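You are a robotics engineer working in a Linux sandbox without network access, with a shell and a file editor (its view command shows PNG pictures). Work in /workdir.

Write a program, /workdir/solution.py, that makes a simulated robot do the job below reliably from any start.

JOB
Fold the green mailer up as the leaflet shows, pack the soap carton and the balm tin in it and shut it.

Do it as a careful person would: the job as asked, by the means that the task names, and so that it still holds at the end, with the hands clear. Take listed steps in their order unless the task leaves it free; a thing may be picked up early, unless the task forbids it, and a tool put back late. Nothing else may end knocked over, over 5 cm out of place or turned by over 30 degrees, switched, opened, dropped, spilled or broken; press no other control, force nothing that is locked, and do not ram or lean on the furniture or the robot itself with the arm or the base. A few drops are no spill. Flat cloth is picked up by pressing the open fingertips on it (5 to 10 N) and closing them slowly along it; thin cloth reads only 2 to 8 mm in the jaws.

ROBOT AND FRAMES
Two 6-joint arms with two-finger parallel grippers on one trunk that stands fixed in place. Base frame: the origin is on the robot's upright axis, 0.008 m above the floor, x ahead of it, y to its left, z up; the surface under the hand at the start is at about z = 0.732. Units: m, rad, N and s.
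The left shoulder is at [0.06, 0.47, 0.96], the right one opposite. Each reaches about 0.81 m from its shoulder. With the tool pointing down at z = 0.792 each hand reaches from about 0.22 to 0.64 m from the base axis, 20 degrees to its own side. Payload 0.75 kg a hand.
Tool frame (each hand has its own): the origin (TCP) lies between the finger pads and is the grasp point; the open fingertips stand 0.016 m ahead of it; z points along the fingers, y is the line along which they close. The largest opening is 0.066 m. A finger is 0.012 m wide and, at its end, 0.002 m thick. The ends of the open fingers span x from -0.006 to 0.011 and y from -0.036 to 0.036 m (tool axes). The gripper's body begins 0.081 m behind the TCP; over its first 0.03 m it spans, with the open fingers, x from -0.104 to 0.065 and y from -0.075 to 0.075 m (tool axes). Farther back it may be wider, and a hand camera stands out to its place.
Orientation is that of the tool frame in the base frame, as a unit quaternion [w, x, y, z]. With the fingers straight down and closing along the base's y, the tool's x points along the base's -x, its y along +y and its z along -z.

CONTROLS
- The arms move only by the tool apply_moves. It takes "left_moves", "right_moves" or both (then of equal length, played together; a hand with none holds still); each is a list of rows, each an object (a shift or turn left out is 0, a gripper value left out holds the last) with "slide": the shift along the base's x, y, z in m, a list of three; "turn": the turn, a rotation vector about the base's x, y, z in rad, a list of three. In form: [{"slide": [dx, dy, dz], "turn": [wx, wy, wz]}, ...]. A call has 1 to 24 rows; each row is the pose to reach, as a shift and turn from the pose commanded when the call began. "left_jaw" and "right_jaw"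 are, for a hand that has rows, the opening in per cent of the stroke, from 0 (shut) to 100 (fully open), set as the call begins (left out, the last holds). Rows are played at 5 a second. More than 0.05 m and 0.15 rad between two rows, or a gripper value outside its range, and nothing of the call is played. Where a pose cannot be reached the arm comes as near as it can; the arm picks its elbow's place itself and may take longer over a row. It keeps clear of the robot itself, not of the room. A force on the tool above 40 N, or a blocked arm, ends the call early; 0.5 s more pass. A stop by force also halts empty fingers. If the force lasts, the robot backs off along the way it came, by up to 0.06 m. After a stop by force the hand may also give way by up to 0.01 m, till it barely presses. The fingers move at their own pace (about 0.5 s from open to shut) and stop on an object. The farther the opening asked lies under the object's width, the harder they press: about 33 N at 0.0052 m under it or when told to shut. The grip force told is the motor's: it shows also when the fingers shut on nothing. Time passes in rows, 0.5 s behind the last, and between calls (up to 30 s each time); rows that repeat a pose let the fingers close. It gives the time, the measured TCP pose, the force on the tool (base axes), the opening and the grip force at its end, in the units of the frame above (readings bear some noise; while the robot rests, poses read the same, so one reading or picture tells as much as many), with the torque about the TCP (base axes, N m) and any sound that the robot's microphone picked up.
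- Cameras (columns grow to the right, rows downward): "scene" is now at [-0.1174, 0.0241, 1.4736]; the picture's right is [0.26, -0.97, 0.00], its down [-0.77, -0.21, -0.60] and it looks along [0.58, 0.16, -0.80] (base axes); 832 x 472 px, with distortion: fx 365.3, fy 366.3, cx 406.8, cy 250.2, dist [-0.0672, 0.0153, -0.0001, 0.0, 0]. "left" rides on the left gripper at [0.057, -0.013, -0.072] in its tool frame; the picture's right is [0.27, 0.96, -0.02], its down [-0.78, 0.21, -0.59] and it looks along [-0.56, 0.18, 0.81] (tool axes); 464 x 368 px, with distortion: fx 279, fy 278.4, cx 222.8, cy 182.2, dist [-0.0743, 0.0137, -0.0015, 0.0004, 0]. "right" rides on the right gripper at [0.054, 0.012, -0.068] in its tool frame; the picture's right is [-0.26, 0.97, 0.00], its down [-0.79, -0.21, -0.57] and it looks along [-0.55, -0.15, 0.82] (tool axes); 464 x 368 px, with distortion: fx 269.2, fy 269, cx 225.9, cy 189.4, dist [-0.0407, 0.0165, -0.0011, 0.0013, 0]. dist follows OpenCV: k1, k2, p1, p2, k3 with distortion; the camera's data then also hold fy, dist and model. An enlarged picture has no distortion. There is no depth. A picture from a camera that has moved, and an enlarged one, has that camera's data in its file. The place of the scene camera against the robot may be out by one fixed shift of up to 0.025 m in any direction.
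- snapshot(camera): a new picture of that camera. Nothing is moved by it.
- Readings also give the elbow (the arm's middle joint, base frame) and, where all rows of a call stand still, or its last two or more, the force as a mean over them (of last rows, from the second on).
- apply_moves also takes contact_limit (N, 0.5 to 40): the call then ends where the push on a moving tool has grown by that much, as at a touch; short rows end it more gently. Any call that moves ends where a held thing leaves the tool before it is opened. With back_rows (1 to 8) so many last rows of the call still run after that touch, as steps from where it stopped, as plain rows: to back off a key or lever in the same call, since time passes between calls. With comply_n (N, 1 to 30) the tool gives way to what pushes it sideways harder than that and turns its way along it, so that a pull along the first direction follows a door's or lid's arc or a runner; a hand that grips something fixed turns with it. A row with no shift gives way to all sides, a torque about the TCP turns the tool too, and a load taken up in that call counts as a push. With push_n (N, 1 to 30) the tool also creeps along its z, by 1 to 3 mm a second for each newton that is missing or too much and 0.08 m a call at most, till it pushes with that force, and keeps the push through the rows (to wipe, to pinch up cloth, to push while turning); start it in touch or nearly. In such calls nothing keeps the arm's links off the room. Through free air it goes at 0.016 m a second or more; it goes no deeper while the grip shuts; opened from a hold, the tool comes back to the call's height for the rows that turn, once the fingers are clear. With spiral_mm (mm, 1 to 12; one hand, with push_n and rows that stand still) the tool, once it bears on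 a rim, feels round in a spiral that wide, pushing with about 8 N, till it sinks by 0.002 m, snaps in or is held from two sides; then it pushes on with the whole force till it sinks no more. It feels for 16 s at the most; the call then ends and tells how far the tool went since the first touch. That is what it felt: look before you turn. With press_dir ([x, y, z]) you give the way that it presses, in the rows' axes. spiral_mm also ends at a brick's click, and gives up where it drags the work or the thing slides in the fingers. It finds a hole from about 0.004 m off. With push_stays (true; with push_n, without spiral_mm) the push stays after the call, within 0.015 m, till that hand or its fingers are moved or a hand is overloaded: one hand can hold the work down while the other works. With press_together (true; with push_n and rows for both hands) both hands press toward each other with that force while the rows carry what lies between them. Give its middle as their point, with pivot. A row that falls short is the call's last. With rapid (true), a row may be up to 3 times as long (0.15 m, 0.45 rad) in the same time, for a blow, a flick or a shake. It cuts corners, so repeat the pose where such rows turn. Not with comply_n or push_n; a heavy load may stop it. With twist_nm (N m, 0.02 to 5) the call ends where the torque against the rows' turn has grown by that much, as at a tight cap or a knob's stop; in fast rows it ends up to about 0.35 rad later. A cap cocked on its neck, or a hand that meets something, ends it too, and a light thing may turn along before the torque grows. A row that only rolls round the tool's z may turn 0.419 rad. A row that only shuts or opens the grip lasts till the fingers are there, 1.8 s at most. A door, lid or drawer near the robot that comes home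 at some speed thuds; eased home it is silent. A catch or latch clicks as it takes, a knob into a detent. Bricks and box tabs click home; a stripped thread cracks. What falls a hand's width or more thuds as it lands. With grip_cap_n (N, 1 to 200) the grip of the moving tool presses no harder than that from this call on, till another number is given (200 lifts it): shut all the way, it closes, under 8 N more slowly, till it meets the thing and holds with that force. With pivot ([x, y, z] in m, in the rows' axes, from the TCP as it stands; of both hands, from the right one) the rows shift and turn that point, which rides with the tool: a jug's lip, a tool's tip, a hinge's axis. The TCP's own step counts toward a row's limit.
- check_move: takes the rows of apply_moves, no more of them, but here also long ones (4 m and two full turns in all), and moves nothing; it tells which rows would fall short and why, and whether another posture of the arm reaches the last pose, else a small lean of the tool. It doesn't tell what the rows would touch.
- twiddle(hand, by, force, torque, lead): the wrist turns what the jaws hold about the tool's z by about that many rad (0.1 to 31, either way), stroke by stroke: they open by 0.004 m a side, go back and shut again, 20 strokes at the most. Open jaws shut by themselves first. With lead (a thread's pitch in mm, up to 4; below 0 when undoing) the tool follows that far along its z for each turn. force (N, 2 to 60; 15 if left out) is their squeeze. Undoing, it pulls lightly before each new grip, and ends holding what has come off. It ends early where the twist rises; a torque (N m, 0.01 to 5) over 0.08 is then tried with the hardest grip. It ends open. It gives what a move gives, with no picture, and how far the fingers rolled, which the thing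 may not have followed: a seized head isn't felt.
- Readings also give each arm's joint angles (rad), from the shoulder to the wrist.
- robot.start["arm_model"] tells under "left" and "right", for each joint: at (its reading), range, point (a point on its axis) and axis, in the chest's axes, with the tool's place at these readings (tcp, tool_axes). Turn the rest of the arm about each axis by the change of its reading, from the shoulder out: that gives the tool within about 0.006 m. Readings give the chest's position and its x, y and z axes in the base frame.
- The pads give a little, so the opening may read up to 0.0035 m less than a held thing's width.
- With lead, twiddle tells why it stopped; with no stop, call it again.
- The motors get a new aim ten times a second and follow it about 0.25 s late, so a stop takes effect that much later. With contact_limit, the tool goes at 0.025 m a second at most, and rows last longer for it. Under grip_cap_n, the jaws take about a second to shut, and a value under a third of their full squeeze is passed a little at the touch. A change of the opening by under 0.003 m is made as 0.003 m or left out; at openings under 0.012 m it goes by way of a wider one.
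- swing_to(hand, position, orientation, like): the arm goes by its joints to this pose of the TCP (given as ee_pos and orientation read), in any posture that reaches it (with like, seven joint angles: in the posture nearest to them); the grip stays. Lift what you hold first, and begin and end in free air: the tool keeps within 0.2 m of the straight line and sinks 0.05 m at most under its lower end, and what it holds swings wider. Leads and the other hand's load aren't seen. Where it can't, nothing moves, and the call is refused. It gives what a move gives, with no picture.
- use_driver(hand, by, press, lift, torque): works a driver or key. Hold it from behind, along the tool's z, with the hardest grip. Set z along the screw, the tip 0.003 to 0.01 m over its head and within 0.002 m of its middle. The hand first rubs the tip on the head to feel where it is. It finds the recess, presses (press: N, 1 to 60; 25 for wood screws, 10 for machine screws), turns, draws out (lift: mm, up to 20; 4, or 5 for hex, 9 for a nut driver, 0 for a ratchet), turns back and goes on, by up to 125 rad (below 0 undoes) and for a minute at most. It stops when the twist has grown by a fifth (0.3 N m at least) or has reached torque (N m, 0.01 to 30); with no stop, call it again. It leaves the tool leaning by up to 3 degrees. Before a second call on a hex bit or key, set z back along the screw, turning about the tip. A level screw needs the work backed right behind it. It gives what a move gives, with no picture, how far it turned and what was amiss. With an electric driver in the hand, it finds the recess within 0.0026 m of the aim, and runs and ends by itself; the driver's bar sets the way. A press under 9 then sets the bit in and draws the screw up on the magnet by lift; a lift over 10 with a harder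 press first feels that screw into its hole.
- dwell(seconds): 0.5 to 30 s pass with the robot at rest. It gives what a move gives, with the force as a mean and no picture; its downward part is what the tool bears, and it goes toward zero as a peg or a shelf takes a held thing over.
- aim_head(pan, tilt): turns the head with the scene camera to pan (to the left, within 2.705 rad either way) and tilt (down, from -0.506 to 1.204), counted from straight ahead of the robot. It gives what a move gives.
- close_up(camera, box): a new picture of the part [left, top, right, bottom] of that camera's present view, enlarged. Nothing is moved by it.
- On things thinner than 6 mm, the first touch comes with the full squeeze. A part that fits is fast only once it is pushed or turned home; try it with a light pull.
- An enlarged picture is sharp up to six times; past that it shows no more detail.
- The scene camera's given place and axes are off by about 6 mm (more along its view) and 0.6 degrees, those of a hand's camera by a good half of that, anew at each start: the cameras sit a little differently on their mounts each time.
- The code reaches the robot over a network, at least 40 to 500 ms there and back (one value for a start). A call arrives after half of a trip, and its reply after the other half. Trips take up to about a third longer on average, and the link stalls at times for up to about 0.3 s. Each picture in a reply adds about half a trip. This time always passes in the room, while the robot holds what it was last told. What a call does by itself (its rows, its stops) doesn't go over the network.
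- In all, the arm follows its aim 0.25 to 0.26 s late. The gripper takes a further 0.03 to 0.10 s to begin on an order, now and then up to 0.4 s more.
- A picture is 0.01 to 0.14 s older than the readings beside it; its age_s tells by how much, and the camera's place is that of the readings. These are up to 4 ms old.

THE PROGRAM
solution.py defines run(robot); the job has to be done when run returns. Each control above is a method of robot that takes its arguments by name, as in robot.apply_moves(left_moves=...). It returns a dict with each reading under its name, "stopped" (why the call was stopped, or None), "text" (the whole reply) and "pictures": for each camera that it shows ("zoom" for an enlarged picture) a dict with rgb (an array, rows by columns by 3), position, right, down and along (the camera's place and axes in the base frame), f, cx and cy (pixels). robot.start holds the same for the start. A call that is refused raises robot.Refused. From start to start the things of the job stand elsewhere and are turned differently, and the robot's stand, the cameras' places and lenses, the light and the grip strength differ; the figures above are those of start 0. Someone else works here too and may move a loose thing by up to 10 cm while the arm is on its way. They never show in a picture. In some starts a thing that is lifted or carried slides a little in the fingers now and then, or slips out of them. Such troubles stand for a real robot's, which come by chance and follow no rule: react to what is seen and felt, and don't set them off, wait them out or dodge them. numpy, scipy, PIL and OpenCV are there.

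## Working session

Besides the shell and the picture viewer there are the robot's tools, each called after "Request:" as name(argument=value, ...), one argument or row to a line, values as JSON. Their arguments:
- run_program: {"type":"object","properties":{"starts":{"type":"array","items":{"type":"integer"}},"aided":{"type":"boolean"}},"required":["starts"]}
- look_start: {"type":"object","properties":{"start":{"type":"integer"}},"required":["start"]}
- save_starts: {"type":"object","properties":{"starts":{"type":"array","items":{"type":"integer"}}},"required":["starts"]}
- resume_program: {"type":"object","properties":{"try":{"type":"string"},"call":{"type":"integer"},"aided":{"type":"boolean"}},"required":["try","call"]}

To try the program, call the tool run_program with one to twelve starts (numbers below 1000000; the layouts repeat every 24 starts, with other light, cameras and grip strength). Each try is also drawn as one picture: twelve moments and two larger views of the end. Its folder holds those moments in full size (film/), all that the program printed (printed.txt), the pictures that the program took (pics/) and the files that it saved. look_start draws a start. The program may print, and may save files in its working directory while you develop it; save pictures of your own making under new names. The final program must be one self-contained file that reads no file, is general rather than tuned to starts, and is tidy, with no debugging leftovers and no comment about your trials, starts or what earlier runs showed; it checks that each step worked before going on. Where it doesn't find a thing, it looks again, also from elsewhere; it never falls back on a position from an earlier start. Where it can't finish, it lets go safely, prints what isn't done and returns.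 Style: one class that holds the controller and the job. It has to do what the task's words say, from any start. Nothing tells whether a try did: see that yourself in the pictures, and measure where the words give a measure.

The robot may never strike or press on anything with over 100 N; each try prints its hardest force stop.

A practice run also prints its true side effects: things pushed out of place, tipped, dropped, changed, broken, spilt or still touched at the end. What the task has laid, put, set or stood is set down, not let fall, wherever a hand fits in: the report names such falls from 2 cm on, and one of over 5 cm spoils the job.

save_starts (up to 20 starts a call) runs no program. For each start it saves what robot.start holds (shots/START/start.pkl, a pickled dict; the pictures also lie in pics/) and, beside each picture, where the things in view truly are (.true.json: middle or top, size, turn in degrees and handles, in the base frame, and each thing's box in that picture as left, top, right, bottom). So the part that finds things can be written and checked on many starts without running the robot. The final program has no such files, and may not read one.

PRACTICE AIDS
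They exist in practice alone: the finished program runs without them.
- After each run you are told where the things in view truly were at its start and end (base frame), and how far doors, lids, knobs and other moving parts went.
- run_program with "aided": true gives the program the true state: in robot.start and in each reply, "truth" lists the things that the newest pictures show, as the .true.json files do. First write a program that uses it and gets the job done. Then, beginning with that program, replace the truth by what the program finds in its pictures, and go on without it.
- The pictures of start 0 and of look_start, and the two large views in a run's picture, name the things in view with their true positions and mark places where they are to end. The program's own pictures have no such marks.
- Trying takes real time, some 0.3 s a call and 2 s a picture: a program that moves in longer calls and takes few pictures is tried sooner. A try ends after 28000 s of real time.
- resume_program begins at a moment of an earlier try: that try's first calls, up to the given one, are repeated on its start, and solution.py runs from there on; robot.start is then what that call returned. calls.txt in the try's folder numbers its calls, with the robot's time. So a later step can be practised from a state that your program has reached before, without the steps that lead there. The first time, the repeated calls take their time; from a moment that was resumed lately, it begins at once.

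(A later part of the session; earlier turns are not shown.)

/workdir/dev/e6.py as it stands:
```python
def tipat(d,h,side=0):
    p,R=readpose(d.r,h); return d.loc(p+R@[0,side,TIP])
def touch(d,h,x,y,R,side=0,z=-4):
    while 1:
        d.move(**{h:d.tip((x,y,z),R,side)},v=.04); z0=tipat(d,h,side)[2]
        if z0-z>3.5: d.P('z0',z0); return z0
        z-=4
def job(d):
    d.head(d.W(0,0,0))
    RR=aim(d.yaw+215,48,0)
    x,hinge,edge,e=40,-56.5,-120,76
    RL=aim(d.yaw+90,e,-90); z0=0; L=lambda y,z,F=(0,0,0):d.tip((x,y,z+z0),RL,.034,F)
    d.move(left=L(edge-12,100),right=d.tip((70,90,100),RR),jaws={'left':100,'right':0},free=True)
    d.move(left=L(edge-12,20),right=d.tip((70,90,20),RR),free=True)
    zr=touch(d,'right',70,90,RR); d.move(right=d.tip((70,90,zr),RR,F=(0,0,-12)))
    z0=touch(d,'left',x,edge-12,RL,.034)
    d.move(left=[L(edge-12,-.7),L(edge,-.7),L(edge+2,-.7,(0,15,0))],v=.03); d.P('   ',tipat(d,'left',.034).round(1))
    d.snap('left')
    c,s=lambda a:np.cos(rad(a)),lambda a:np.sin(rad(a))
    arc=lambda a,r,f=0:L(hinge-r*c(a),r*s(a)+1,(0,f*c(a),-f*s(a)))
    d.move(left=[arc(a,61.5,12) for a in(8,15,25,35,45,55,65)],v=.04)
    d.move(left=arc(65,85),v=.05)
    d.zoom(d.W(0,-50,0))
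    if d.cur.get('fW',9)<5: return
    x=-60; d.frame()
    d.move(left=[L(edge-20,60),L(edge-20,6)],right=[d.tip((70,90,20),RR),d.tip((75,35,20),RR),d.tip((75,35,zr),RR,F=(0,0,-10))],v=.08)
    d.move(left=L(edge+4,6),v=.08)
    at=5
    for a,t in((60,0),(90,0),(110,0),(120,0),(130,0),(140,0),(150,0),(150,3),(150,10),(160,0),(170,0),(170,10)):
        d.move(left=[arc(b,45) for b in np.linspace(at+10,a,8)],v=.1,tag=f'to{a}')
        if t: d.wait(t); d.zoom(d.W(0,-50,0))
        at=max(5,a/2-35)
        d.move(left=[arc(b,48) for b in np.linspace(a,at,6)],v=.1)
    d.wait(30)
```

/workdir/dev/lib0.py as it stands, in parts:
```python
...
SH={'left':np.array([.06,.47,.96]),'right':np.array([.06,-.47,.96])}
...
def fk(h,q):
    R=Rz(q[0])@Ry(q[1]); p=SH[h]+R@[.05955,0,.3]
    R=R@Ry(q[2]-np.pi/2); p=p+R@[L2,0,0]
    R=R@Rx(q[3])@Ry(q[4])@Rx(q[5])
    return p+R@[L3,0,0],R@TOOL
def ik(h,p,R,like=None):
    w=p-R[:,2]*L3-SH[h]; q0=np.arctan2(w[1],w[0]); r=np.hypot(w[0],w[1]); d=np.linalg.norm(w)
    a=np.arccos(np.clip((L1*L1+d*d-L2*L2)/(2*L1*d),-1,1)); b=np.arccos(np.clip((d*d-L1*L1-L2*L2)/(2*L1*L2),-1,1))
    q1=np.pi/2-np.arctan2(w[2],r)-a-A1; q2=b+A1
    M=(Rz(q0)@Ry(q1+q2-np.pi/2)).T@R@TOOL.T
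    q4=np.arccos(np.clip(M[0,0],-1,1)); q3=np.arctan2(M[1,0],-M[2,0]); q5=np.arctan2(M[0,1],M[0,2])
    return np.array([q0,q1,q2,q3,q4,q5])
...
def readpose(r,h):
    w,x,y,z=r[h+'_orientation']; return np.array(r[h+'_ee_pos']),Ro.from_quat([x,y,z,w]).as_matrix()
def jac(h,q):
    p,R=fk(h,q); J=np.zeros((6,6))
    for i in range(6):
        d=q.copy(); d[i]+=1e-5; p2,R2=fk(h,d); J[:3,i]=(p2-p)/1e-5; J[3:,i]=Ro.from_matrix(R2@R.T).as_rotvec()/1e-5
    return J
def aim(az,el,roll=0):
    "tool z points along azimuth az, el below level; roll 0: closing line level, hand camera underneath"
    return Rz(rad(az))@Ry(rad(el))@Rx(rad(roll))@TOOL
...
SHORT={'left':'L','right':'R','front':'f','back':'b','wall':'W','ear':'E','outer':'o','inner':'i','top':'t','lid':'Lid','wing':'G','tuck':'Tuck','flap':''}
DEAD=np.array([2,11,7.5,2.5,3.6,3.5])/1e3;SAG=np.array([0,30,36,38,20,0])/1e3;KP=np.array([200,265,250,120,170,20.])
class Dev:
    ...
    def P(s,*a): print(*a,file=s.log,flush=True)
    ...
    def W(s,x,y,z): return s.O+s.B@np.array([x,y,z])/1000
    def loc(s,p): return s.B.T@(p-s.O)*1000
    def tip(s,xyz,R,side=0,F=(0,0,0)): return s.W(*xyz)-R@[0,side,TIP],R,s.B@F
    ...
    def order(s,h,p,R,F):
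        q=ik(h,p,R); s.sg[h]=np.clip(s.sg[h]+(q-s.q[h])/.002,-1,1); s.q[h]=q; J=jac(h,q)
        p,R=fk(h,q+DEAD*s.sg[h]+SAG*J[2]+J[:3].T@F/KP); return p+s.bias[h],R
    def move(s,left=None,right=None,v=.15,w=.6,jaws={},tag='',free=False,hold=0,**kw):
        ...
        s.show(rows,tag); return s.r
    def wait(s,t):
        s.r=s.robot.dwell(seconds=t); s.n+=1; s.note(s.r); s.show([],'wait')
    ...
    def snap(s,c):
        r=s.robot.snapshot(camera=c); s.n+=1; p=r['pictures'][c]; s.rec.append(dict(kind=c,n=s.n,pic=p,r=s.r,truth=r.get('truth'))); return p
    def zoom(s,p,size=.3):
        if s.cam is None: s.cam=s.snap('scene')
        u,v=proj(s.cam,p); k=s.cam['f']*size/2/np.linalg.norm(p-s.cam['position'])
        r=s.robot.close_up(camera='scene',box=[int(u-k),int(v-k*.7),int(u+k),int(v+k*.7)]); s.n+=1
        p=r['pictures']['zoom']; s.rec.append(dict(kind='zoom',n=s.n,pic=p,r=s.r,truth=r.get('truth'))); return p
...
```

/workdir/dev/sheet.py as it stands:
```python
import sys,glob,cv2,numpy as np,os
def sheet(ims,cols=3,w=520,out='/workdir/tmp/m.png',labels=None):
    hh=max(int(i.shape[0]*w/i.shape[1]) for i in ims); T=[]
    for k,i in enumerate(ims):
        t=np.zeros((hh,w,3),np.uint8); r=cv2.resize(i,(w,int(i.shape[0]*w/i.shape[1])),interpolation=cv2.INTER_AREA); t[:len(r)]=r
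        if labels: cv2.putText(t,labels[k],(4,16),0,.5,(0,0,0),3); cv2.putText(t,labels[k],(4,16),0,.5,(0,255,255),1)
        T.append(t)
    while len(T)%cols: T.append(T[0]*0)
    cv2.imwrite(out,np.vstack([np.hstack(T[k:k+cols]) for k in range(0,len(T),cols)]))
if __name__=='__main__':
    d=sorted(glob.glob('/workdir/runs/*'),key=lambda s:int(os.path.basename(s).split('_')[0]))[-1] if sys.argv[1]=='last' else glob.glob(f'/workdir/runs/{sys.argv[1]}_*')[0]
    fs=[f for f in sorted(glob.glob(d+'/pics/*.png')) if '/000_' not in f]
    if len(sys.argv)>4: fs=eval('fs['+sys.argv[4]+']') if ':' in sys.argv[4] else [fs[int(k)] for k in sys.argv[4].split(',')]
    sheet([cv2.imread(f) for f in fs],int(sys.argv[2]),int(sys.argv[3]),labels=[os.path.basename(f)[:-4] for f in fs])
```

```bash
cd /workdir; cat > tmp/kp.py <<'E'
import sys,glob; sys.path.insert(0,'/workdir/dev')
from lib0 import *
for run in ('013','014','015','016','017'):
  rec=pickle.load(open(glob.glob(f'/workdir/runs/{run}_*/rec.pkl')[0],'rb'))
  for h in SH:
    E=[];T=[];G=[]
    for e in rec:
        if e['kind']!='move' or e['r']['stopped']: continue
        r=e['r']; q=ik(h,*readpose(r,h)); qc=ik(h,*e['cmd'][h]); J=jac(h,q)
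        if q[4]<.3: continue
        E.append(qc-q); T.append(-J.T@np.r_[r[h+'_contact_force'],r[h+'_moment']]); G.append(J[2])
    E,T,G=map(np.array,(E,T,G))
    if len(E)<12: continue
    o=''
    for j in range(6):
        A=np.c_[T[:,j],G[:,j]] if j in(1,2,4) else np.c_[T[:,j],np.ones(len(T))]
        c=np.linalg.lstsq(A,E[:,j],rcond=None)[0]; o+=f' | kp{1/c[0]:.0f} g{c[1]*1e3:.0f} sd{(A@c-E[:,j]).std()*1e3:.1f}/{E[:,j].std()*1e3:.1f}'
    print(run,h[0],o)
E
python3 tmp/kp.py
```

```text
013 l  | kp321 g-18 sd22.1/22.6 | kp111 g57 sd26.7/37.9 | kp118 g81 sd25.4/33.5 | kp-527 g49 sd76.6/76.6 | kp-40243 g16 sd32.0/31.5 | kp-0 g1594 sd2356.7/2910.4
013 r  | kp361 g-1 sd2.2/2.5 | kp469 g2 sd7.5/11.1 | kp497 g36 sd8.0/9.2 | kp-1162 g1 sd2.3/2.3 | kp-916 g352 sd9.7/9.9 | kp98 g-6 sd5.0/5.1
014 l  | kp99 g-6 sd8.2/15.0 | kp208 g27 sd10.7/17.5 | kp383 g77 sd4.8/10.2 | kp143 g6 sd4.3/5.3 | kp-1457 g-618 sd6.9/5.6 | kp19 g-18 sd8.9/11.5
014 r  | kp147 g1 sd3.1/4.3 | kp576 g6 sd2.8/5.2 | kp313 g38 sd3.5/7.1 | kp84 g2 sd1.6/2.6 | kp-826 g385 sd3.8/3.9 | kp16 g-3 sd5.2/7.2
015 l  | kp62 g5 sd7.4/15.2 | kp188 g36 sd12.7/14.6 | kp375 g64 sd4.1/13.0 | kp127 g10 sd4.3/5.7 | kp525 g-575 sd4.8/5.6 | kp10 g-18 sd10.1/14.8
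015 r  | kp93 g0 sd3.2/7.1 | kp445 g9 sd2.9/5.1 | kp488 g19 sd3.1/4.3 | kp149 g1 sd1.2/2.1 | kp-472 g144 sd2.0/2.3 | kp26 g-7 sd3.7/5.2
016 l  | kp141 g2 sd2.2/3.2 | kp354 g41 sd11.5/11.3 | kp415 g40 sd3.4/9.1 | kp-112 g-7 sd4.9/4.9 | kp-10903 g-280 sd5.2/5.2 | kp284 g5 sd6.0/6.0
016 r  | kp124 g8 sd2.3/4.9 | kp646 g4 sd1.2/2.2 | kp172 g25 sd2.4/4.9 | kp270 g-15 sd4.3/4.3 | kp-106 g-202 sd3.0/4.5 | kp23 g12 sd4.4/4.5
```

```bash
cd /workdir; python3 - <<'E'
s=open('dev/lib0.py').read()
s=s.replace("KP=np.array([200,265,250,120,170,20.])","KP=np.array([120,265,250,130,170,20.])")
s=s.replace("""        q=ik(h,p,R); s.sg[h]=np.clip(s.sg[h]+(q-s.q[h])/.002,-1,1); s.q[h]=q; J=jac(h,q)
        p,R=fk(h,q+DEAD*s.sg[h]+SAG*J[2]+J[:3].T@F/KP); return p+s.bias[h],R""","""        q=ik(h,p,R); J=jac(h,q); q=q+J[:3].T@F/KP; s.sg[h]=np.clip(s.sg[h]+(q-s.q[h])/.003,-1,1); s.q[h]=q
        p,R=fk(h,q+DEAD*s.sg[h]+SAG*J[2]); return p+s.bias[h],R""")
open('dev/lib0.py','w').write(s)
s=open('dev/e6.py').read()
s=s.replace("if z0-z>3.5: d.P('z0',z0); return z0","if z0-z>3.5:\n            d.P('z0',z0); d.want[h]=d.tip((x,y,z0),R,side); d.q[h]=ik(h,*d.want[h][:2]); return z0")
s=s.replace("zr=touch(d,'right',70,90,RR); d.move(right=d.tip((70,90,zr),RR,F=(0,0,-12)))","zr=5; d.move(right=[d.tip((70,90,zr),RR),d.tip((70,90,zr),RR,F=(0,0,-12))],v=.04)")
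s=s.replace("d.move(left=[L(edge-12,-.7),L(edge,-.7),L(edge+2,-.7,(0,15,0))],v=.03)","d.move(left=[L(edge+9,-.3)],v=.03)")
s=s.replace("[arc(a,61.5,12) for a in","[arc(a,56,4) for a in")
open('dev/e6.py','w').write(s)
E
cat dev/lib0.py dev/e6.py > solution.py
```

```text
(no output)
```

Request:
run_program(
  starts=[1],
  aided=true,
)

```text
start 1: the program ran to its end; ended at 16 s after 12 calls; force stops 0; side effects: order box back is still touched; picture: runs/018_start1/film.png
truly, at the start (base frame, m): green mailer middle [0.377, 0.041, 0.738], turned -134.0 degrees; soap carton middle [0.357, -0.359, 0.754], turned -40.0 degrees; green mailer inside top [0.38, 0.038, 0.74], turned -134.0 degrees; balm tin middle [0.383, -0.293, 0.753], turned 168.0 degrees; order board middle [0.377, -0.323, 0.741], turned -40.0 degrees; green mailer front wall middle [0.314, 0.102, 0.738], turned to 0.0 degrees (shut 90.0, open 0.0); green mailer right outer wall middle [0.29, -0.049, 0.738], turned to -0.0 degrees (shut 90.0, open 0.0); green mailer right front ear middle [0.235, 0.019, 0.738], turned to -0.0 degrees (shut 90.0, open 0.0); green mailer back wall middle [0.441, -0.021, 0.738], turned to -0.0 degrees (shut 90.0, open 0.0); green mailer left front ear middle [0.395, 0.184, 0.738], turned to -0.0 degrees (shut 90.0, open 0.0); green mailer left outer wall middle [0.464, 0.131, 0.738], turned to -0.0 degrees (shut 90.0, open 0.0); green mailer right wall top middle [0.266, -0.074, 0.738], turned to 0.0 degrees (shut 90.0, open 0.0); green mailer right back ear middle [0.36, -0.102, 0.738], turned to 0.0 degrees (shut 90.0, open 0.0); green mailer left back ear middle [0.52, 0.063, 0.738], turned to 0.0 degrees (shut 90.0, open 0.0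); green mailer left wall top middle [0.489, 0.156, 0.738], turned to 0.0 degrees (shut 90.0, open 0.0); green mailer right inner wall middle [0.242, -0.099, 0.738], turned to 0.0 degrees (shut 90.0, open 0.0)
truly, at the end (base frame, m): green mailer middle [0.386, 0.031, 0.739], turned -133.0 degrees; soap carton middle [0.357, -0.359, 0.754], turned -40.0 degrees; green mailer inside top [0.389, 0.029, 0.74], turned -133.0 degrees; balm tin middle [0.383, -0.293, 0.753], turned 168.0 degrees; green mailer right back ear middle [0.371, -0.112, 0.738], turned to 0.1 degrees (shut 90.0, open 0.0); green mailer back wall middle [0.45, -0.029, 0.738], turned to 0.2 degrees (shut 90.0, open 0.0); green mailer right lid wing middle [0.442, -0.165, 0.739], turned to 0.2 degrees (shut 90.0, open 0.0); green mailer front wall middle [0.322, 0.091, 0.739], turned to -0.6 degrees (shut 90.0, open 0.0); green mailer lid middle [0.513, -0.088, 0.738], turned to 0.1 degrees (shut 90.0, open 0.0); green mailer right outer wall middle [0.3, -0.06, 0.739], turned to 0.1 degrees (shut 90.0, open 0.0); green mailer right front ear middle [0.244, 0.007, 0.739], turned to 0.1 degrees (shut 90.0, open 0.0); green mailer right wall top middle [0.277, -0.085, 0.739], turned to -0.0 degrees (shut 90.0, open 0.0); green mailer right inner wall middle [0.253, -0.11, 0.739], turned to -0.0 degrees (shut 90.0, open 0.0); green mailer tuck flap middle [0.574, -0.144, 0.739], turned to -0.0 degrees (shut 90.0, open 0.0); green mailer left front ear middle [0.401, 0.175, 0.739], turned to 0.0 degrees (shut 90.0, open 0.0); green mailer left back ear middle [0.528, 0.056, 0.738], turned to 0.0 degrees (shut 90.0, open 0.0)
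truly, parts that move: green mailer front wall turns from 90 (shut) to 0 (open) degrees: 0 at the start, -0.6 to 9.3 on the way, -0.6 at the end; green mailer right outer wall turns from 90 (shut) to 0 (open) degrees: -0 at the start, -0 to 1.3 on the way, 0.1 at the end; green mailer right front ear turns from 90 (shut) to 0 (open) degrees: -0 at the start, -0 to 0.1 on the way, 0.1 at the end; green mailer back wall turns from 90 (shut) to 0 (open) degrees: -0 at the start, -0 to 10.1 on the way, 0.2 at the end; green mailer left front ear turns from 90 (shut) to 0 (open) degrees: -0 at the start, -0 to -0 on the way, 0 at the end; green mailer left outer wall turns from 90 (shut) to 0 (open) degrees: -0 at the start, -0 to -0 on the way, -0 at the end; green mailer right wall top turns from 90 (shut) to 0 (open) degrees: 0 at the start, 0 to 0 on the way, -0 at the end; green mailer right back ear turns from 90 (shut) to 0 (open) degrees: 0 at the start, 0 to 0.1 on the way, 0.1 at the end
```

```bash
cd /workdir; dev/lg
```

```text
3  l 41,-99,105 e1,0,-3 F4,12,-4 w66 r 70,90,100 e0,0,0 F11,-1,4 w0 M0,0,1,0,0 
4  l 40,-98,27 e0,1,-1 F0,2,4 w66 r 70,89,20 e0,-1,0 F10,-1,5 w0 M0,0,1,0,0 
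5  r 69,89,5 e-1,-1,0 F-1,0,16 w0 M0,0,1,0,0 
6  l 39,-99,5 e-1,0,1 F-2,-3,10 w66 M0,0,1,0,0 
7  l 39,-99,5 e-1,0,5 F-4,-10,22 w66 M0,0,1,0,0 
z0 -3.32495917455089
8  l 43,-85,4 e3,-7,0 F-5,-22,15 w66 M0,0,1,0,0 
    [  41.9 -118.2   -3.3]
10  l 45,-66,44 e5,-18,-12 F-5,-29,5 w66 M0,14,11,1,10 RoW=1 bW=10 fW=9
11  l 41,-60,81 e1,0,-2 F4,13,-6 w66 M1,13,2,1,0 
```

```bash
cd /workdir; sed -i 's/(70,90,/(75,35,/g; s/,right=\[d.tip((75,35,20),RR),d.tip((75,35,20),RR),d.tip((75,35,zr),RR,F=(0,0,-10))\]//' dev/e6.py; cat dev/lib0.py dev/e6.py > solution.py; sed -i 's/if z0-z>3.5:/if z0-z>3.5 or z<-15:/' dev/e6.py solution.py; python3 dev/dry.py 1
```

```text
(no output)
```

Request:
run_program(
  starts=[1],
  aided=true,
)

```text
start 1: the program ran to its end; ended at 16 s after 12 calls; force stops 0; side effects: order box is still touched; picture: runs/019_start1/film.png
truly, at the start (base frame, m): green mailer middle [0.377, 0.041, 0.738], turned -134.0 degrees; soap carton middle [0.357, -0.359, 0.754], turned -40.0 degrees; green mailer inside top [0.38, 0.038, 0.74], turned -134.0 degrees; balm tin middle [0.383, -0.293, 0.753], turned 168.0 degrees; order board middle [0.377, -0.323, 0.741], turned -40.0 degrees; green mailer front wall middle [0.314, 0.102, 0.738], turned to 0.0 degrees (shut 90.0, open 0.0); green mailer right outer wall middle [0.29, -0.049, 0.738], turned to -0.0 degrees (shut 90.0, open 0.0); green mailer right front ear middle [0.235, 0.019, 0.738], turned to -0.0 degrees (shut 90.0, open 0.0); green mailer back wall middle [0.441, -0.021, 0.738], turned to -0.0 degrees (shut 90.0, open 0.0); green mailer left front ear middle [0.395, 0.184, 0.738], turned to -0.0 degrees (shut 90.0, open 0.0); green mailer left outer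 wall middle [0.464, 0.131, 0.738], turned to -0.0 degrees (shut 90.0, open 0.0); green mailer right wall top middle [0.266, -0.074, 0.738], turned to 0.0 degrees (shut 90.0, open 0.0); green mailer right back ear middle [0.36, -0.102, 0.738], turned to 0.0 degrees (shut 90.0, open 0.0); green mailer left back ear middle [0.52, 0.063, 0.738], turned to 0.0 degrees (shut 90.0, open 0.0); green mailer left wall top middle [0.489, 0.156, 0.738], turned to 0.0 degrees (shut 90.0, open 0.0); green mailer right inner wall middle [0.242, -0.099, 0.738], turned to 0.0 degrees (shut 90.0, open 0.0)
truly, at the end (base frame, m): green mailer middle [0.385, 0.037, 0.738], turned -136.0 degrees; soap carton middle [0.357, -0.359, 0.754], turned -40.0 degrees; balm tin middle [0.383, -0.293, 0.753], turned 168.0 degrees; green mailer right back ear middle [0.363, -0.105, 0.739], turned to 0.4 degrees (shut 90.0, open 0.0); green mailer right outer wall middle [0.295, -0.05, 0.739], turned to 0.7 degrees (shut 90.0, open 0.0); green mailer back wall middle [0.446, -0.026, 0.738], turned to 0.0 degrees (shut 90.0, open 0.0); green mailer right wall top middle [0.27, -0.074, 0.739], turned to -0.1 degrees (shut 90.0, open 0.0); green mailer front wall middle [0.323, 0.1, 0.738], turned to 0.1 degrees (shut 90.0, open 0.0); green mailer right front ear middle [0.242, 0.019, 0.738], turned to 0.0 degrees (shut 90.0, open 0.0); green mailer right inner wall middle [0.246, -0.098, 0.739], turned to -0.0 degrees (shut 90.0, open 0.0); green mailer right lid wing middle [0.431, -0.161, 0.738], turned to 0.0 degrees (shut 90.0, open 0.0); green mailer lid middle [0.506, -0.088, 0.738], turned to 0.0 degrees (shut 90.0, open 0.0); green mailer left front ear middle [0.407, 0.18, 0.739], turned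 to 0.2 degrees (shut 90.0, open 0.0); green mailer left back ear middle [0.527, 0.055, 0.738], turned to 0.0 degrees (shut 90.0, open 0.0); green mailer left outer wall middle [0.474, 0.124, 0.738], turned to 0.0 degrees (shut 90.0, open 0.0); green mailer tuck flap middle [0.564, -0.147, 0.738], turned to 0.0 degrees (shut 90.0, open 0.0)
truly, parts that move: green mailer front wall turns from 90 (shut) to 0 (open) degrees: 0 at the start, 0 to 0.1 on the way, 0.1 at the end; green mailer right outer wall turns from 90 (shut) to 0 (open) degrees: -0 at the start, -0 to 0.7 on the way, 0.7 at the end; green mailer right front ear turns from 90 (shut) to 0 (open) degrees: -0 at the start, -0 to -0 on the way, 0 at the end; green mailer back wall turns from 90 (shut) to 0 (open) degrees: -0 at the start, -0 to -0 on the way, 0 at the end; green mailer left front ear turns from 90 (shut) to 0 (open) degrees: -0 at the start, -0 to 0.2 on the way, 0.2 at the end; green mailer left outer wall turns from 90 (shut) to 0 (open) degrees: -0 at the start, -0 to -0 on the way, 0 at the end; green mailer right wall top turns from 90 (shut) to 0 (open) degrees: 0 at the start, -0.1 to 0 on the way, -0.1 at the end; green mailer right back ear turns from 90 (shut) to 0 (open) degrees: 0 at the start, 0 to 0.4 on the way, 0.4 at the end
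```

```bash
cd /workdir; dev/lg
```

```text
3  l 40,-99,105 e0,0,-4 F3,12,-3 w66 r 75,35,100 e0,0,0 F11,0,4 w0 M0,0,1,0,0 
4  l 41,-98,27 e1,1,-1 F0,2,4 w66 r 76,35,19 e1,0,-1 F9,0,5 w0 M0,0,1,0,0 
5  r 75,35,5 e0,0,0 F4,0,20 w0 M0,0,1,0,0 
6  l 40,-99,5 e0,0,1 F-2,-3,11 w66 M0,0,1,0,0 
7  l 40,-99,5 e0,0,5 F-2,-9,20 w66 M0,0,1,0,0 
z0 -3.288171249695937
8  l 43,-85,4 e3,-7,0 F-4,-21,14 w66 M0,0,1,0,0 
    [  42.4 -117.9   -3.4]
10  l 39,-48,53 e-1,-1,-4 F-3,-12,1 w66 M-3,9,1,-2,0 
11  l 40,-59,81 e0,0,-2 F4,12,-6 w66 M-3,9,1,-2,0 
```

```bash
cd /workdir; python3 dev/sheet.py last 2 600 1:
```

```text
(no output)
```

View /workdir/tmp/m.png

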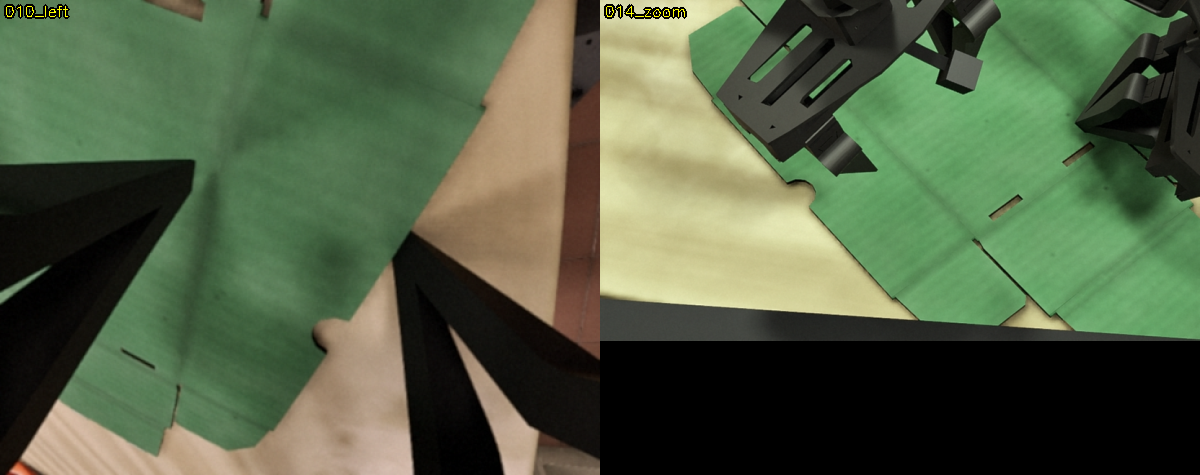

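```bash
cd /workdir; python3 - <<'E'
s=open('dev/e6.py').read()
s=s.replace("    d.move(left=[arc(a,56,4) for a in(8,15,25,35,45,55,65)],v=.04)\n","""    for dy,z in((12,1),(14,3),(15,6)): d.move(left=L(edge+dy,z),v=.02); d.P('   ',tipat(d,'left',.034).round(1))
    hinge+=4
    for A in((8,15),(25,35),(45,55,65)): d.move(left=[arc(a,58,6) for a in A],v=.04)
    hinge-=4
""").replace("    d.snap('left')\n","")
open('dev/e6.py','w').write(s)
E
cat dev/lib0.py dev/e6.py > solution.py
```

```text
(no output)
```

Request:
run_program(
  starts=[1],
  aided=true,
)

```text
start 1: the program ran to its end; ended at 20 s after 16 calls; force stops 0; side effects: order box is still touched; picture: runs/020_start1/film.png
truly, at the start (base frame, m): green mailer middle [0.377, 0.041, 0.738], turned -134.0 degrees; soap carton middle [0.357, -0.359, 0.754], turned -40.0 degrees; green mailer inside top [0.38, 0.038, 0.74], turned -134.0 degrees; balm tin middle [0.383, -0.293, 0.753], turned 168.0 degrees; order board middle [0.377, -0.323, 0.741], turned -40.0 degrees; green mailer front wall middle [0.314, 0.102, 0.738], turned to 0.0 degrees (shut 90.0, open 0.0); green mailer right outer wall middle [0.29, -0.049, 0.738], turned to -0.0 degrees (shut 90.0, open 0.0); green mailer right front ear middle [0.235, 0.019, 0.738], turned to -0.0 degrees (shut 90.0, open 0.0); green mailer back wall middle [0.441, -0.021, 0.738], turned to -0.0 degrees (shut 90.0, open 0.0); green mailer left front ear middle [0.395, 0.184, 0.738], turned to -0.0 degrees (shut 90.0, open 0.0); green mailer left outer wall middle [0.464, 0.131, 0.738], turned to -0.0 degrees (shut 90.0, open 0.0); green mailer right wall top middle [0.266, -0.074, 0.738], turned to 0.0 degrees (shut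 90.0, open 0.0); green mailer right back ear middle [0.36, -0.102, 0.738], turned to 0.0 degrees (shut 90.0, open 0.0); green mailer left back ear middle [0.52, 0.063, 0.738], turned to 0.0 degrees (shut 90.0, open 0.0); green mailer left wall top middle [0.489, 0.156, 0.738], turned to 0.0 degrees (shut 90.0, open 0.0); green mailer right inner wall middle [0.242, -0.099, 0.738], turned to 0.0 degrees (shut 90.0, open 0.0)
truly, at the end (base frame, m): green mailer middle [0.388, 0.035, 0.738], turned -136.0 degrees; soap carton middle [0.357, -0.359, 0.754], turned -40.0 degrees; green mailer inside top [0.391, 0.032, 0.74], turned -136.0 degrees; balm tin middle [0.383, -0.293, 0.753], turned 168.0 degrees; green mailer right back ear middle [0.366, -0.107, 0.739], turned to 0.3 degrees (shut 90.0, open 0.0); green mailer right outer wall middle [0.299, -0.052, 0.739], turned to 0.7 degrees (shut 90.0, open 0.0); green mailer back wall middle [0.45, -0.028, 0.738], turned to -0.0 degrees (shut 90.0, open 0.0); green mailer right wall top middle [0.274, -0.076, 0.739], turned to -0.0 degrees (shut 90.0, open 0.0); green mailer front wall middle [0.327, 0.098, 0.74], turned to 3.7 degrees (shut 90.0, open 0.0); green mailer right front ear middle [0.246, 0.017, 0.74], turned to -0.1 degrees (shut 90.0, open 0.0); green mailer right inner wall middle [0.249, -0.1, 0.74], turned to -0.0 degrees (shut 90.0, open 0.0); green mailer right lid wing middle [0.435, -0.164, 0.739], turned to 0.0 degrees (shut 90.0, open 0.0); green mailer lid middle [0.51, -0.09, 0.739], turned to 0.1 degrees (shut 90.0, open 0.0); green mailer left front ear middle [0.41, 0.177, 0.74], turned to -0.1 degrees (shut 90.0, open 0.0); green mailer left back ear middle [0.531, 0.053, 0.738], turned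 to 0.0 degrees (shut 90.0, open 0.0); green mailer left outer wall middle [0.478, 0.122, 0.738], turned to 0.0 degrees (shut 90.0, open 0.0)
truly, parts that move: green mailer front wall turns from 90 (shut) to 0 (open) degrees: 0 at the start, 0 to 11.7 on the way, 3.7 at the end; green mailer right outer wall turns from 90 (shut) to 0 (open) degrees: -0 at the start, -0 to 0.7 on the way, 0.7 at the end; green mailer right front ear turns from 90 (shut) to 0 (open) degrees: -0 at the start, -0.1 to -0 on the way, -0.1 at the end; green mailer back wall turns from 90 (shut) to 0 (open) degrees: -0 at the start, -0 to 2.7 on the way, -0 at the end; green mailer left front ear turns from 90 (shut) to 0 (open) degrees: -0 at the start, -0.1 to -0 on the way, -0.1 at the end; green mailer left outer wall turns from 90 (shut) to 0 (open) degrees: -0 at the start, -0 to -0 on the way, 0 at the end; green mailer right wall top turns from 90 (shut) to 0 (open) degrees: 0 at the start, 0 to 0 on the way, -0 at the end; green mailer right back ear turns from 90 (shut) to 0 (open) degrees: 0 at the start, 0 to 0.3 on the way, 0.3 at the end
```

```bash
cd /workdir; dev/lg | tail -n +7
```

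```text
8  l 43,-85,4 e3,-7,0 F-5,-21,15 w66 M-1,1,1,0,0 
    [  42.3 -118.1   -3.3]
9  l 43,-85,4 e3,-10,-2 F-5,-23,14 w66 M-1,1,1,0,0 
    [  42.3 -117.9   -3.4]
10  l 43,-85,4 e3,-12,-4 F-5,-22,10 w66 M-1,1,1,0,0 
    [  42.2 -118.    -3.2]
11  l 42,-82,5 e2,-10,-6 F-3,-15,-4 w66 M-1,4,1,0,0 fW=1
    [  40.9 -115.2   -2.2]
12  l 41,-81,13 e1,-6,-8 F1,-6,-11 w66 M-1,4,2,-1,0 fW=7
13  l 39,-79,25 e-1,-12,-14 F-1,-10,-11 w66 M-3,6,4,-1,3 bW=3 fW=12
14  l 39,-44,54 e-1,0,-5 F-3,-11,2 w66 M-3,12,1,-2,0 fW=4
15  l 41,-59,81 e1,0,-2 F3,13,-5 w66 M-3,12,1,-2,0 fW=4
```

```bash
cd /workdir; python3 - <<'E'
s=open('dev/lib0.py').read()
s=s.replace("    def wait(s,t):","""    def swing(s,h,to,**k):
        a=ik(h,*s.want[h][:2]); b=ik(h,*to[:2]); n=int(np.abs(b-a).max()/.1)+2
        s.move(**{h:[fk(h,q) for q in np.linspace(a,b,n)[1:]]},v=.2,**k)
    def wait(s,t):""")
open('dev/lib0.py','w').write(s)
E
cat > dev/e7.py <<'E'
def tipat(d,h,side=0):
    p,R=readpose(d.r,h); return d.loc(p+R@[0,side,TIP])
def touch(d,h,x,y,R,side=0,z=-4):
    while 1:
        d.move(**{h:d.tip((x,y,z),R,side)},v=.04); z0=tipat(d,h,side)[2]
        if z0-z>3.5 or z<-15:
            d.P('z0',z0); d.want[h]=d.tip((x,y,z0),R,side); d.q[h]=ik(h,*d.want[h][:2]); return z0
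        z-=4
def job(d):
    x,hinge,edge,e=30,-56.5,-120,48
    RL=aim(d.yaw+90,e,-90); z0=0; L=lambda y,z,F=(0,0,0):d.tip((x,y,z+z0),RL,.034,F)
    d.swing('left',L(edge-12,60))
    d.move(left=L(edge-12,20),free=True)
    z0=touch(d,'left',x,edge-12,RL,.034)
    for dy,z in((4,0),(10,0),(14,2),(16,5)): d.move(left=L(edge+dy,z),v=.03); d.P('   ',tipat(d,'left',.034).round(1))
    c,s=lambda a:np.cos(rad(a)),lambda a:np.sin(rad(a))
    arc=lambda a,r,f=0:L(hinge-r*c(a),r*s(a)+1,(0,f*c(a),-f*s(a)))
    for a in(10,20,30,45): d.move(left=arc(a,45),v=.04)
    if d.cur.get('fW',9)<9: return
    at=35
    for a,t in((60,0),(90,0),(110,0),(120,0),(130,0),(140,0),(150,0),(150,3),(150,10),(160,0),(170,0),(170,10)):
        d.move(left=[arc(b,45) for b in np.linspace(at+10,a,8)],v=.1,tag=f'to{a}')
        if t: d.wait(t); d.zoom(d.W(0,-50,0))
        at=max(10,a/2-35)
        d.move(left=[arc(b,48) for b in np.linspace(a,at,6)],v=.1); x=-30
    d.wait(30)
E
cat dev/lib0.py dev/e7.py > solution.py; python3 dev/dry.py 1 | head -20; tail -3 runs/020_start1/calls.txt | cut -c1-200
```

```text
4 left {'deck': 1}
5 left {'deck': 1}
6 left {'deck': 1}
7 left {'deck': 1}
8 left {'deck': 1}
9 left {'deck': 1}
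14 18.3 s apply_moves
15 19.5 s apply_moves
16 19.6 s close_up
```

```bash
cd /workdir; sed -i 's/x,hinge,edge,e=30,-56.5,-120,48/x,hinge,edge,e=0,-56.5,-120,48/' dev/e7.py; cat dev/lib0.py dev/e7.py > solution.py; python3 dev/dry.py 1 | head -20
```

```text
(no output)
```

Request:
resume_program(
  try="020_start1",
  call=15,
  aided=true,
)

```text
start 1: the program ran to its end; ended at 156 s after 47 calls; force stops 0; side effects: order box is still touched; picture: runs/021_start1/film.png
truly, at the start (base frame, m): green mailer middle [0.377, 0.041, 0.738], turned -134.0 degrees; soap carton middle [0.357, -0.359, 0.754], turned -40.0 degrees; green mailer inside top [0.38, 0.038, 0.74], turned -134.0 degrees; balm tin middle [0.383, -0.293, 0.753], turned 168.0 degrees; order board middle [0.377, -0.323, 0.741], turned -40.0 degrees; green mailer front wall middle [0.314, 0.102, 0.738], turned to 0.0 degrees (shut 90.0, open 0.0); green mailer right outer wall middle [0.29, -0.049, 0.738], turned to -0.0 degrees (shut 90.0, open 0.0); green mailer right front ear middle [0.235, 0.019, 0.738], turned to -0.0 degrees (shut 90.0, open 0.0); green mailer back wall middle [0.441, -0.021, 0.738], turned to -0.0 degrees (shut 90.0, open 0.0); green mailer left front ear middle [0.395, 0.184, 0.738], turned to -0.0 degrees (shut 90.0, open 0.0); green mailer left outer wall middle [0.464, 0.131, 0.738], turned to -0.0 degrees (shut 90.0, open 0.0); green mailer right wall top middle [0.266, -0.074, 0.738], turned to 0.0 degrees (shut 90.0, open 0.0); green mailer right back ear middle [0.36, -0.102, 0.738], turned to 0.0 degrees (shut 90.0, open 0.0); green mailer left back ear middle [0.52, 0.063, 0.738], turned to 0.0 degrees (shut 90.0, open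 0.0); green mailer left wall top middle [0.489, 0.156, 0.738], turned to 0.0 degrees (shut 90.0, open 0.0); green mailer right inner wall middle [0.242, -0.099, 0.738], turned to 0.0 degrees (shut 90.0, open 0.0)
truly, at the end (base frame, m): green mailer middle [0.391, 0.034, 0.738], turned -138.0 degrees; soap carton middle [0.357, -0.359, 0.754], turned -40.0 degrees; green mailer inside top [0.394, 0.031, 0.74], turned -138.0 degrees; balm tin middle [0.383, -0.293, 0.753], turned 168.0 degrees; green mailer right back ear middle [0.364, -0.108, 0.739], turned to 0.3 degrees (shut 90.0, open 0.0); green mailer right outer wall middle [0.299, -0.05, 0.739], turned to 0.6 degrees (shut 90.0, open 0.0); green mailer front wall middle [0.333, 0.099, 0.744], turned to 9.8 degrees (shut 90.0, open 0.0); green mailer back wall middle [0.45, -0.032, 0.738], turned to -0.0 degrees (shut 90.0, open 0.0); green mailer right wall top middle [0.273, -0.073, 0.739], turned to -0.1 degrees (shut 90.0, open 0.0); green mailer left front ear middle [0.419, 0.175, 0.743], turned to -0.1 degrees (shut 90.0, open 0.0); green mailer right inner wall middle [0.247, -0.096, 0.739], turned to -0.0 degrees (shut 90.0, open 0.0); green mailer right lid wing middle [0.43, -0.167, 0.738], turned to 0.0 degrees (shut 90.0, open 0.0); green mailer right front ear middle [0.248, 0.021, 0.743], turned to -0.1 degrees (shut 90.0, open 0.0); green mailer left outer wall middle [0.484, 0.118, 0.738], turned to 0.0 degrees (shut 90.0, open 0.0); green mailer lid middle [0.508, -0.096, 0.738], turned to 0.0 degrees (shut 90.0, open 0.0); green mailer left wall top middle [0.51, 0.141, 0.738], turned to -0.0 degrees (shut 90.0, open 0.0)
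truly, parts that move: green mailer front wall turns from 90 (shut) to 0 (open) degrees: 0 at the start, 0 to 34.2 on the way, 9.8 at the end; green mailer right outer wall turns from 90 (shut) to 0 (open) degrees: -0 at the start, -0 to 0.7 on the way, 0.6 at the end; green mailer right front ear turns from 90 (shut) to 0 (open) degrees: -0 at the start, -0.1 to -0 on the way, -0.1 at the end; green mailer back wall turns from 90 (shut) to 0 (open) degrees: -0 at the start, -0 to 3.2 on the way, -0 at the end; green mailer left front ear turns from 90 (shut) to 0 (open) degrees: -0 at the start, -0.1 to -0 on the way, -0.1 at the end; green mailer left outer wall turns from 90 (shut) to 0 (open) degrees: -0 at the start, -0 to 0.1 on the way, 0 at the end; green mailer right wall top turns from 90 (shut) to 0 (open) degrees: 0 at the start, -0.1 to 0 on the way, -0.1 at the end; green mailer right back ear turns from 90 (shut) to 0 (open) degrees: 0 at the start, 0 to 0.3 on the way, 0.3 at the end
```

```bash
cd /workdir; dev/lg
```

```text
4  l 1,-107,88 e1,0,5 F4,9,-7 w66 M0,0,1,0,0 fW=4
5  l 0,-108,47 e0,-2,5 F0,-2,6 w66 M0,0,1,0,0 fW=4
6  l 0,-106,22 e0,1,3 F-1,-9,12 w66 M0,0,1,0,0 fW=4
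7  l 0,-105,22 e0,2,7 F-2,-17,25 w65 M0,0,1,0,0 fW=4
z0 -1.1803772916959554
8  l 0,-91,24 e0,0,2 F-1,-7,4 w66 M0,0,1,0,0 fW=4
    [   0.3 -115.7    0.5]
9  l 0,-84,24 e0,0,2 F-1,-8,4 w66 M0,0,1,0,0 fW=4
    [   0.5 -109.4    0.9]
10  l 1,-82,24 e1,-2,0 F-1,-9,3 w66 M0,0,1,0,0 fW=5
    [   1.2 -107.6    1.2]
11  l 1,-81,25 e1,-2,-1 F0,-4,-10 w66 M0,0,1,0,0 fW=7
    [   1.3 -106.6    2.8]
12  l 0,-80,27 e0,-4,-3 F0,-4,-11 w66 M-1,1,1,0,0 fW=9
13  l -1,-79,33 e-1,-5,-5 F0,-5,-12 w66 M-1,1,2,-1,1 bW=1 fW=12
14  l -2,-77,38 e-2,-7,-7 F0,-6,-10 w66 M-1,3,4,-1,2 bW=2 fW=14
15  l -7,-72,44 e-7,-9,-10 F-1,-9,-11 w66 M-3,6,5,-3,3 bW=3 fW=18
16 to60 l -13,-60,54 e-13,-6,-8 F-3,-8,-6 w66 M-4,10,4,-5,2 bW=2 fW=34
17  l 0,-77,34 e0,1,3 F0,3,5 w66 M-1,3,1,-1,0 fW=10
18 to90 l -29,-31,70 e1,1,3 F0,-9,4 w66 M-1,4,1,-2,0 fW=10
19  l -30,-78,33 e0,1,2 F-1,3,6 w66 M-1,4,1,-2,0 fW=8
20 to110 l -29,-15,68 e1,1,3 F0,-8,4 w66 M-1,4,1,-2,0 fW=10
21  l -30,-76,41 e0,0,2 F0,3,5 w66 M-1,4,1,-2,0 fW=10
22 to120 l -29,-9,64 e1,0,2 F0,-9,5 w66 M-1,4,1,-2,0 fW=10
23  l -29,-74,44 e1,1,2 F0,3,4 w66 M-2,3,1,-2,0 fW=10
24 to130 l -29,-2,60 e1,0,3 F0,-9,6 w66 M-2,3,1,-2,0 fW=10
25  l -30,-73,48 e0,0,2 F0,2,5 w66 M-2,3,1,-2,0 fW=10
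26 to140 l -29,4,54 e1,1,3 F1,-10,5 w66 M-2,3,1,-2,0 fW=10
27  l -29,-70,52 e1,0,2 F-2,1,3 w66 M-2,3,1,-2,0 fW=10
28 to150 l -30,8,49 e0,1,4 F2,-9,5 w66 M-2,3,1,-2,0 fW=10
29  l -30,-67,56 e0,1,2 F0,3,5 w66 M-2,3,1,-2,0 fW=10
30 to150 l -29,8,48 e1,0,3 F0,-7,6 w66 M-2,3,1,-2,0 fW=10
31 wait M-2,3,1,-2,0 fW=10
34  l -30,-68,55 e0,0,1 F-1,3,6 w66 M-2,3,1,-2,0 fW=10
35 to150 l -30,8,48 e0,0,3 F1,-9,6 w66 M-2,3,1,-2,0 fW=10
36 wait M-2,3,1,-2,0 fW=10
38  l -30,-68,55 e0,0,1 F1,3,4 w66 M-2,3,1,-2,0 fW=10
39 to160 l -29,11,41 e1,0,3 F0,-8,6 w66 M-2,3,1,-2,0 fW=10
40  l -29,-65,58 e1,0,1 F1,10,-7 w66 M-2,3,1,-2,0 fW=10
41 to170 l -30,14,34 e0,1,3 F0,-8,5 w66 M-2,3,1,-2,0 fW=10
42  l -30,-61,62 e0,1,3 F2,10,-8 w66 M-2,3,1,-2,0 fW=10
43 to170 l -30,14,33 e0,1,3 F1,-7,7 w66 M-1,3,1,-2,0 fW=10
44 wait M-1,3,1,-2,0 fW=10
46  l -30,-62,61 e0,0,2 F2,10,-7 w66 M-1,3,1,-2,0 fW=10
47 wait M-1,3,1,-2,0 fW=10
```

```bash
cd /workdir; ls runs/021_start1/film runs/021_start1/pics; sed -n 17,36p runs/021_start1/calls.txt | tr '\n' ';'; python3 - <<'E'
import cv2,glob,sys
sys.path.insert(0,'dev')
from sheet import sheet
fs=sorted(glob.glob('runs/021_start1/film/*.png'))[3:6]+sorted(glob.glob('runs/021_start1/pics/*zoom.png'))[:1]
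print(fs); sheet([cv2.imread(f) for f in fs],2,700)
E
```

```text
runs/021_start1/film:
00_0s.png
01_11s.png
02_25s.png
03_36s.png
04_47s.png
05_58s.png
06_64s.png
07_77s.png
08_85s.png
09_106s.png
10_123s.png
11_156s.png

runs/021_start1/pics:
062_scene.json
062_scene.png
063_zoom.json
063_zoom.png
068_zoom.json
068_zoom.png
079_zoom.json
079_zoom.png
17 30.5 s apply_moves;18 36.1 s apply_moves;19 39.2 s apply_moves;20 40.2 s apply_moves;21 41.7 s apply_moves;22 42.5 s apply_moves;23 43.7 s apply_moves;24 44.5 s apply_moves;25 45.4 s apply_moves;26 46.2 s apply_moves;27 47.0 s apply_moves;28 47.9 s apply_moves;29 48.8 s apply_moves;30 49.8 s apply_moves;31 52.0 s apply_moves;32 53.9 s apply_moves;33 56.3 s apply_moves;34 58.1 s apply_moves;35 60.4 s apply_moves;36 62.2 s apply_moves;['runs/021_start1/film/03_36s.png', 'runs/021_start1/film/04_47s.png', 'runs/021_start1/film/05_58s.png', 'runs/021_start1/pics/063_zoom.png']
```

View /workdir/tmp/m.png

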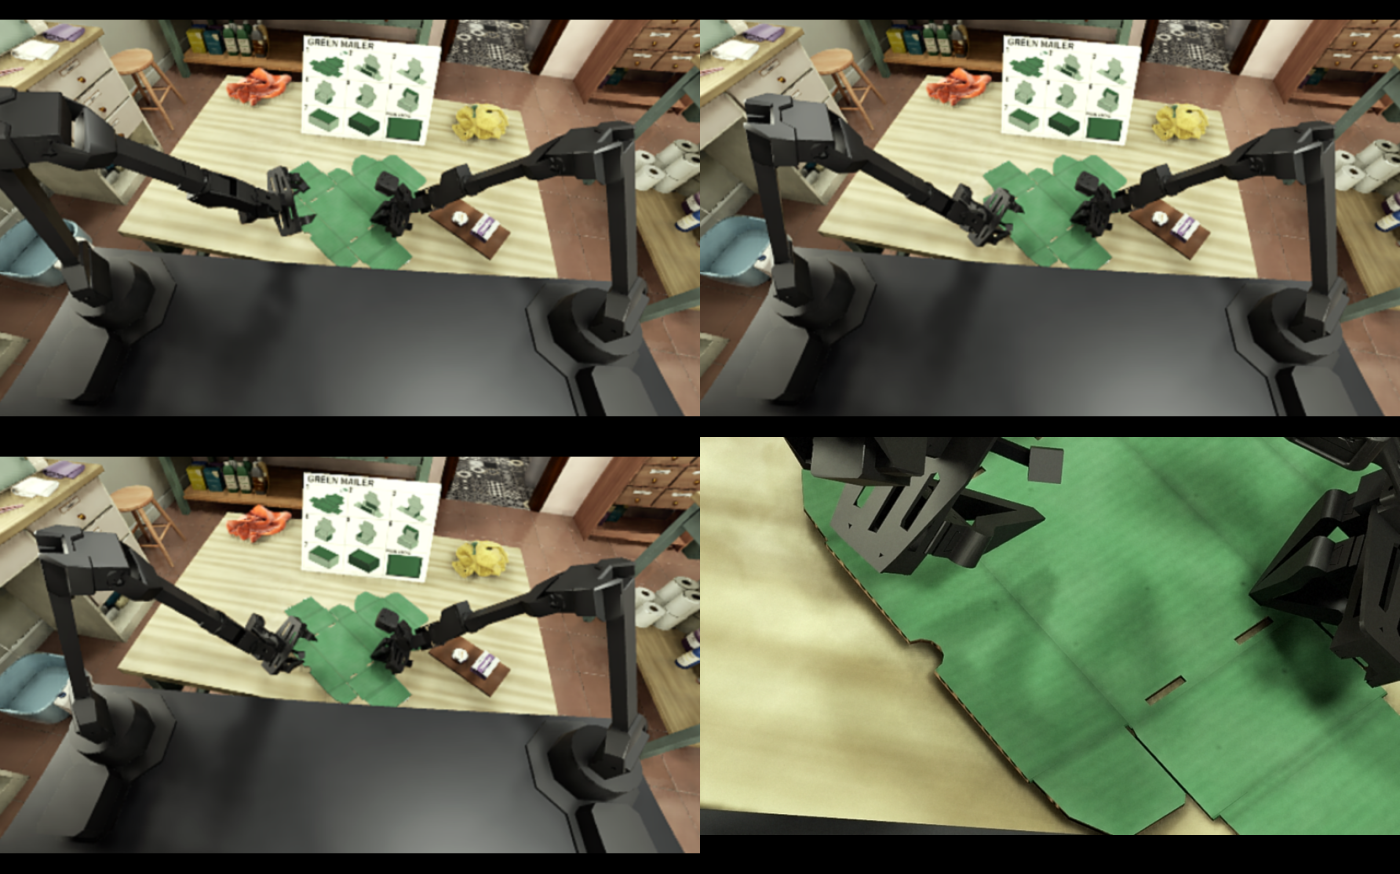

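```bash
cd /workdir; sed -i 's/x,hinge,edge,e=0,-56.5,-120,48/x,hinge,edge,e=25,-56.5,-120,52/; s/; x=-30//; s/for dy,z in((4,0),(10,0),(14,2),(16,5))/for dy,z in((0,0),(4,0),(8,0),(12,2),(14,5))/' dev/e7.py; cat dev/lib0.py dev/e7.py > solution.py; python3 dev/dry.py 1 | head -20
```

```text
4 left {'deck': 1}
5 left {'deck': 1}
6 left {'deck': 1}
7 left {'deck': 1}
8 left {'deck': 1}
17 left {'wrist': np.float64(0.19211921028331366)}
```

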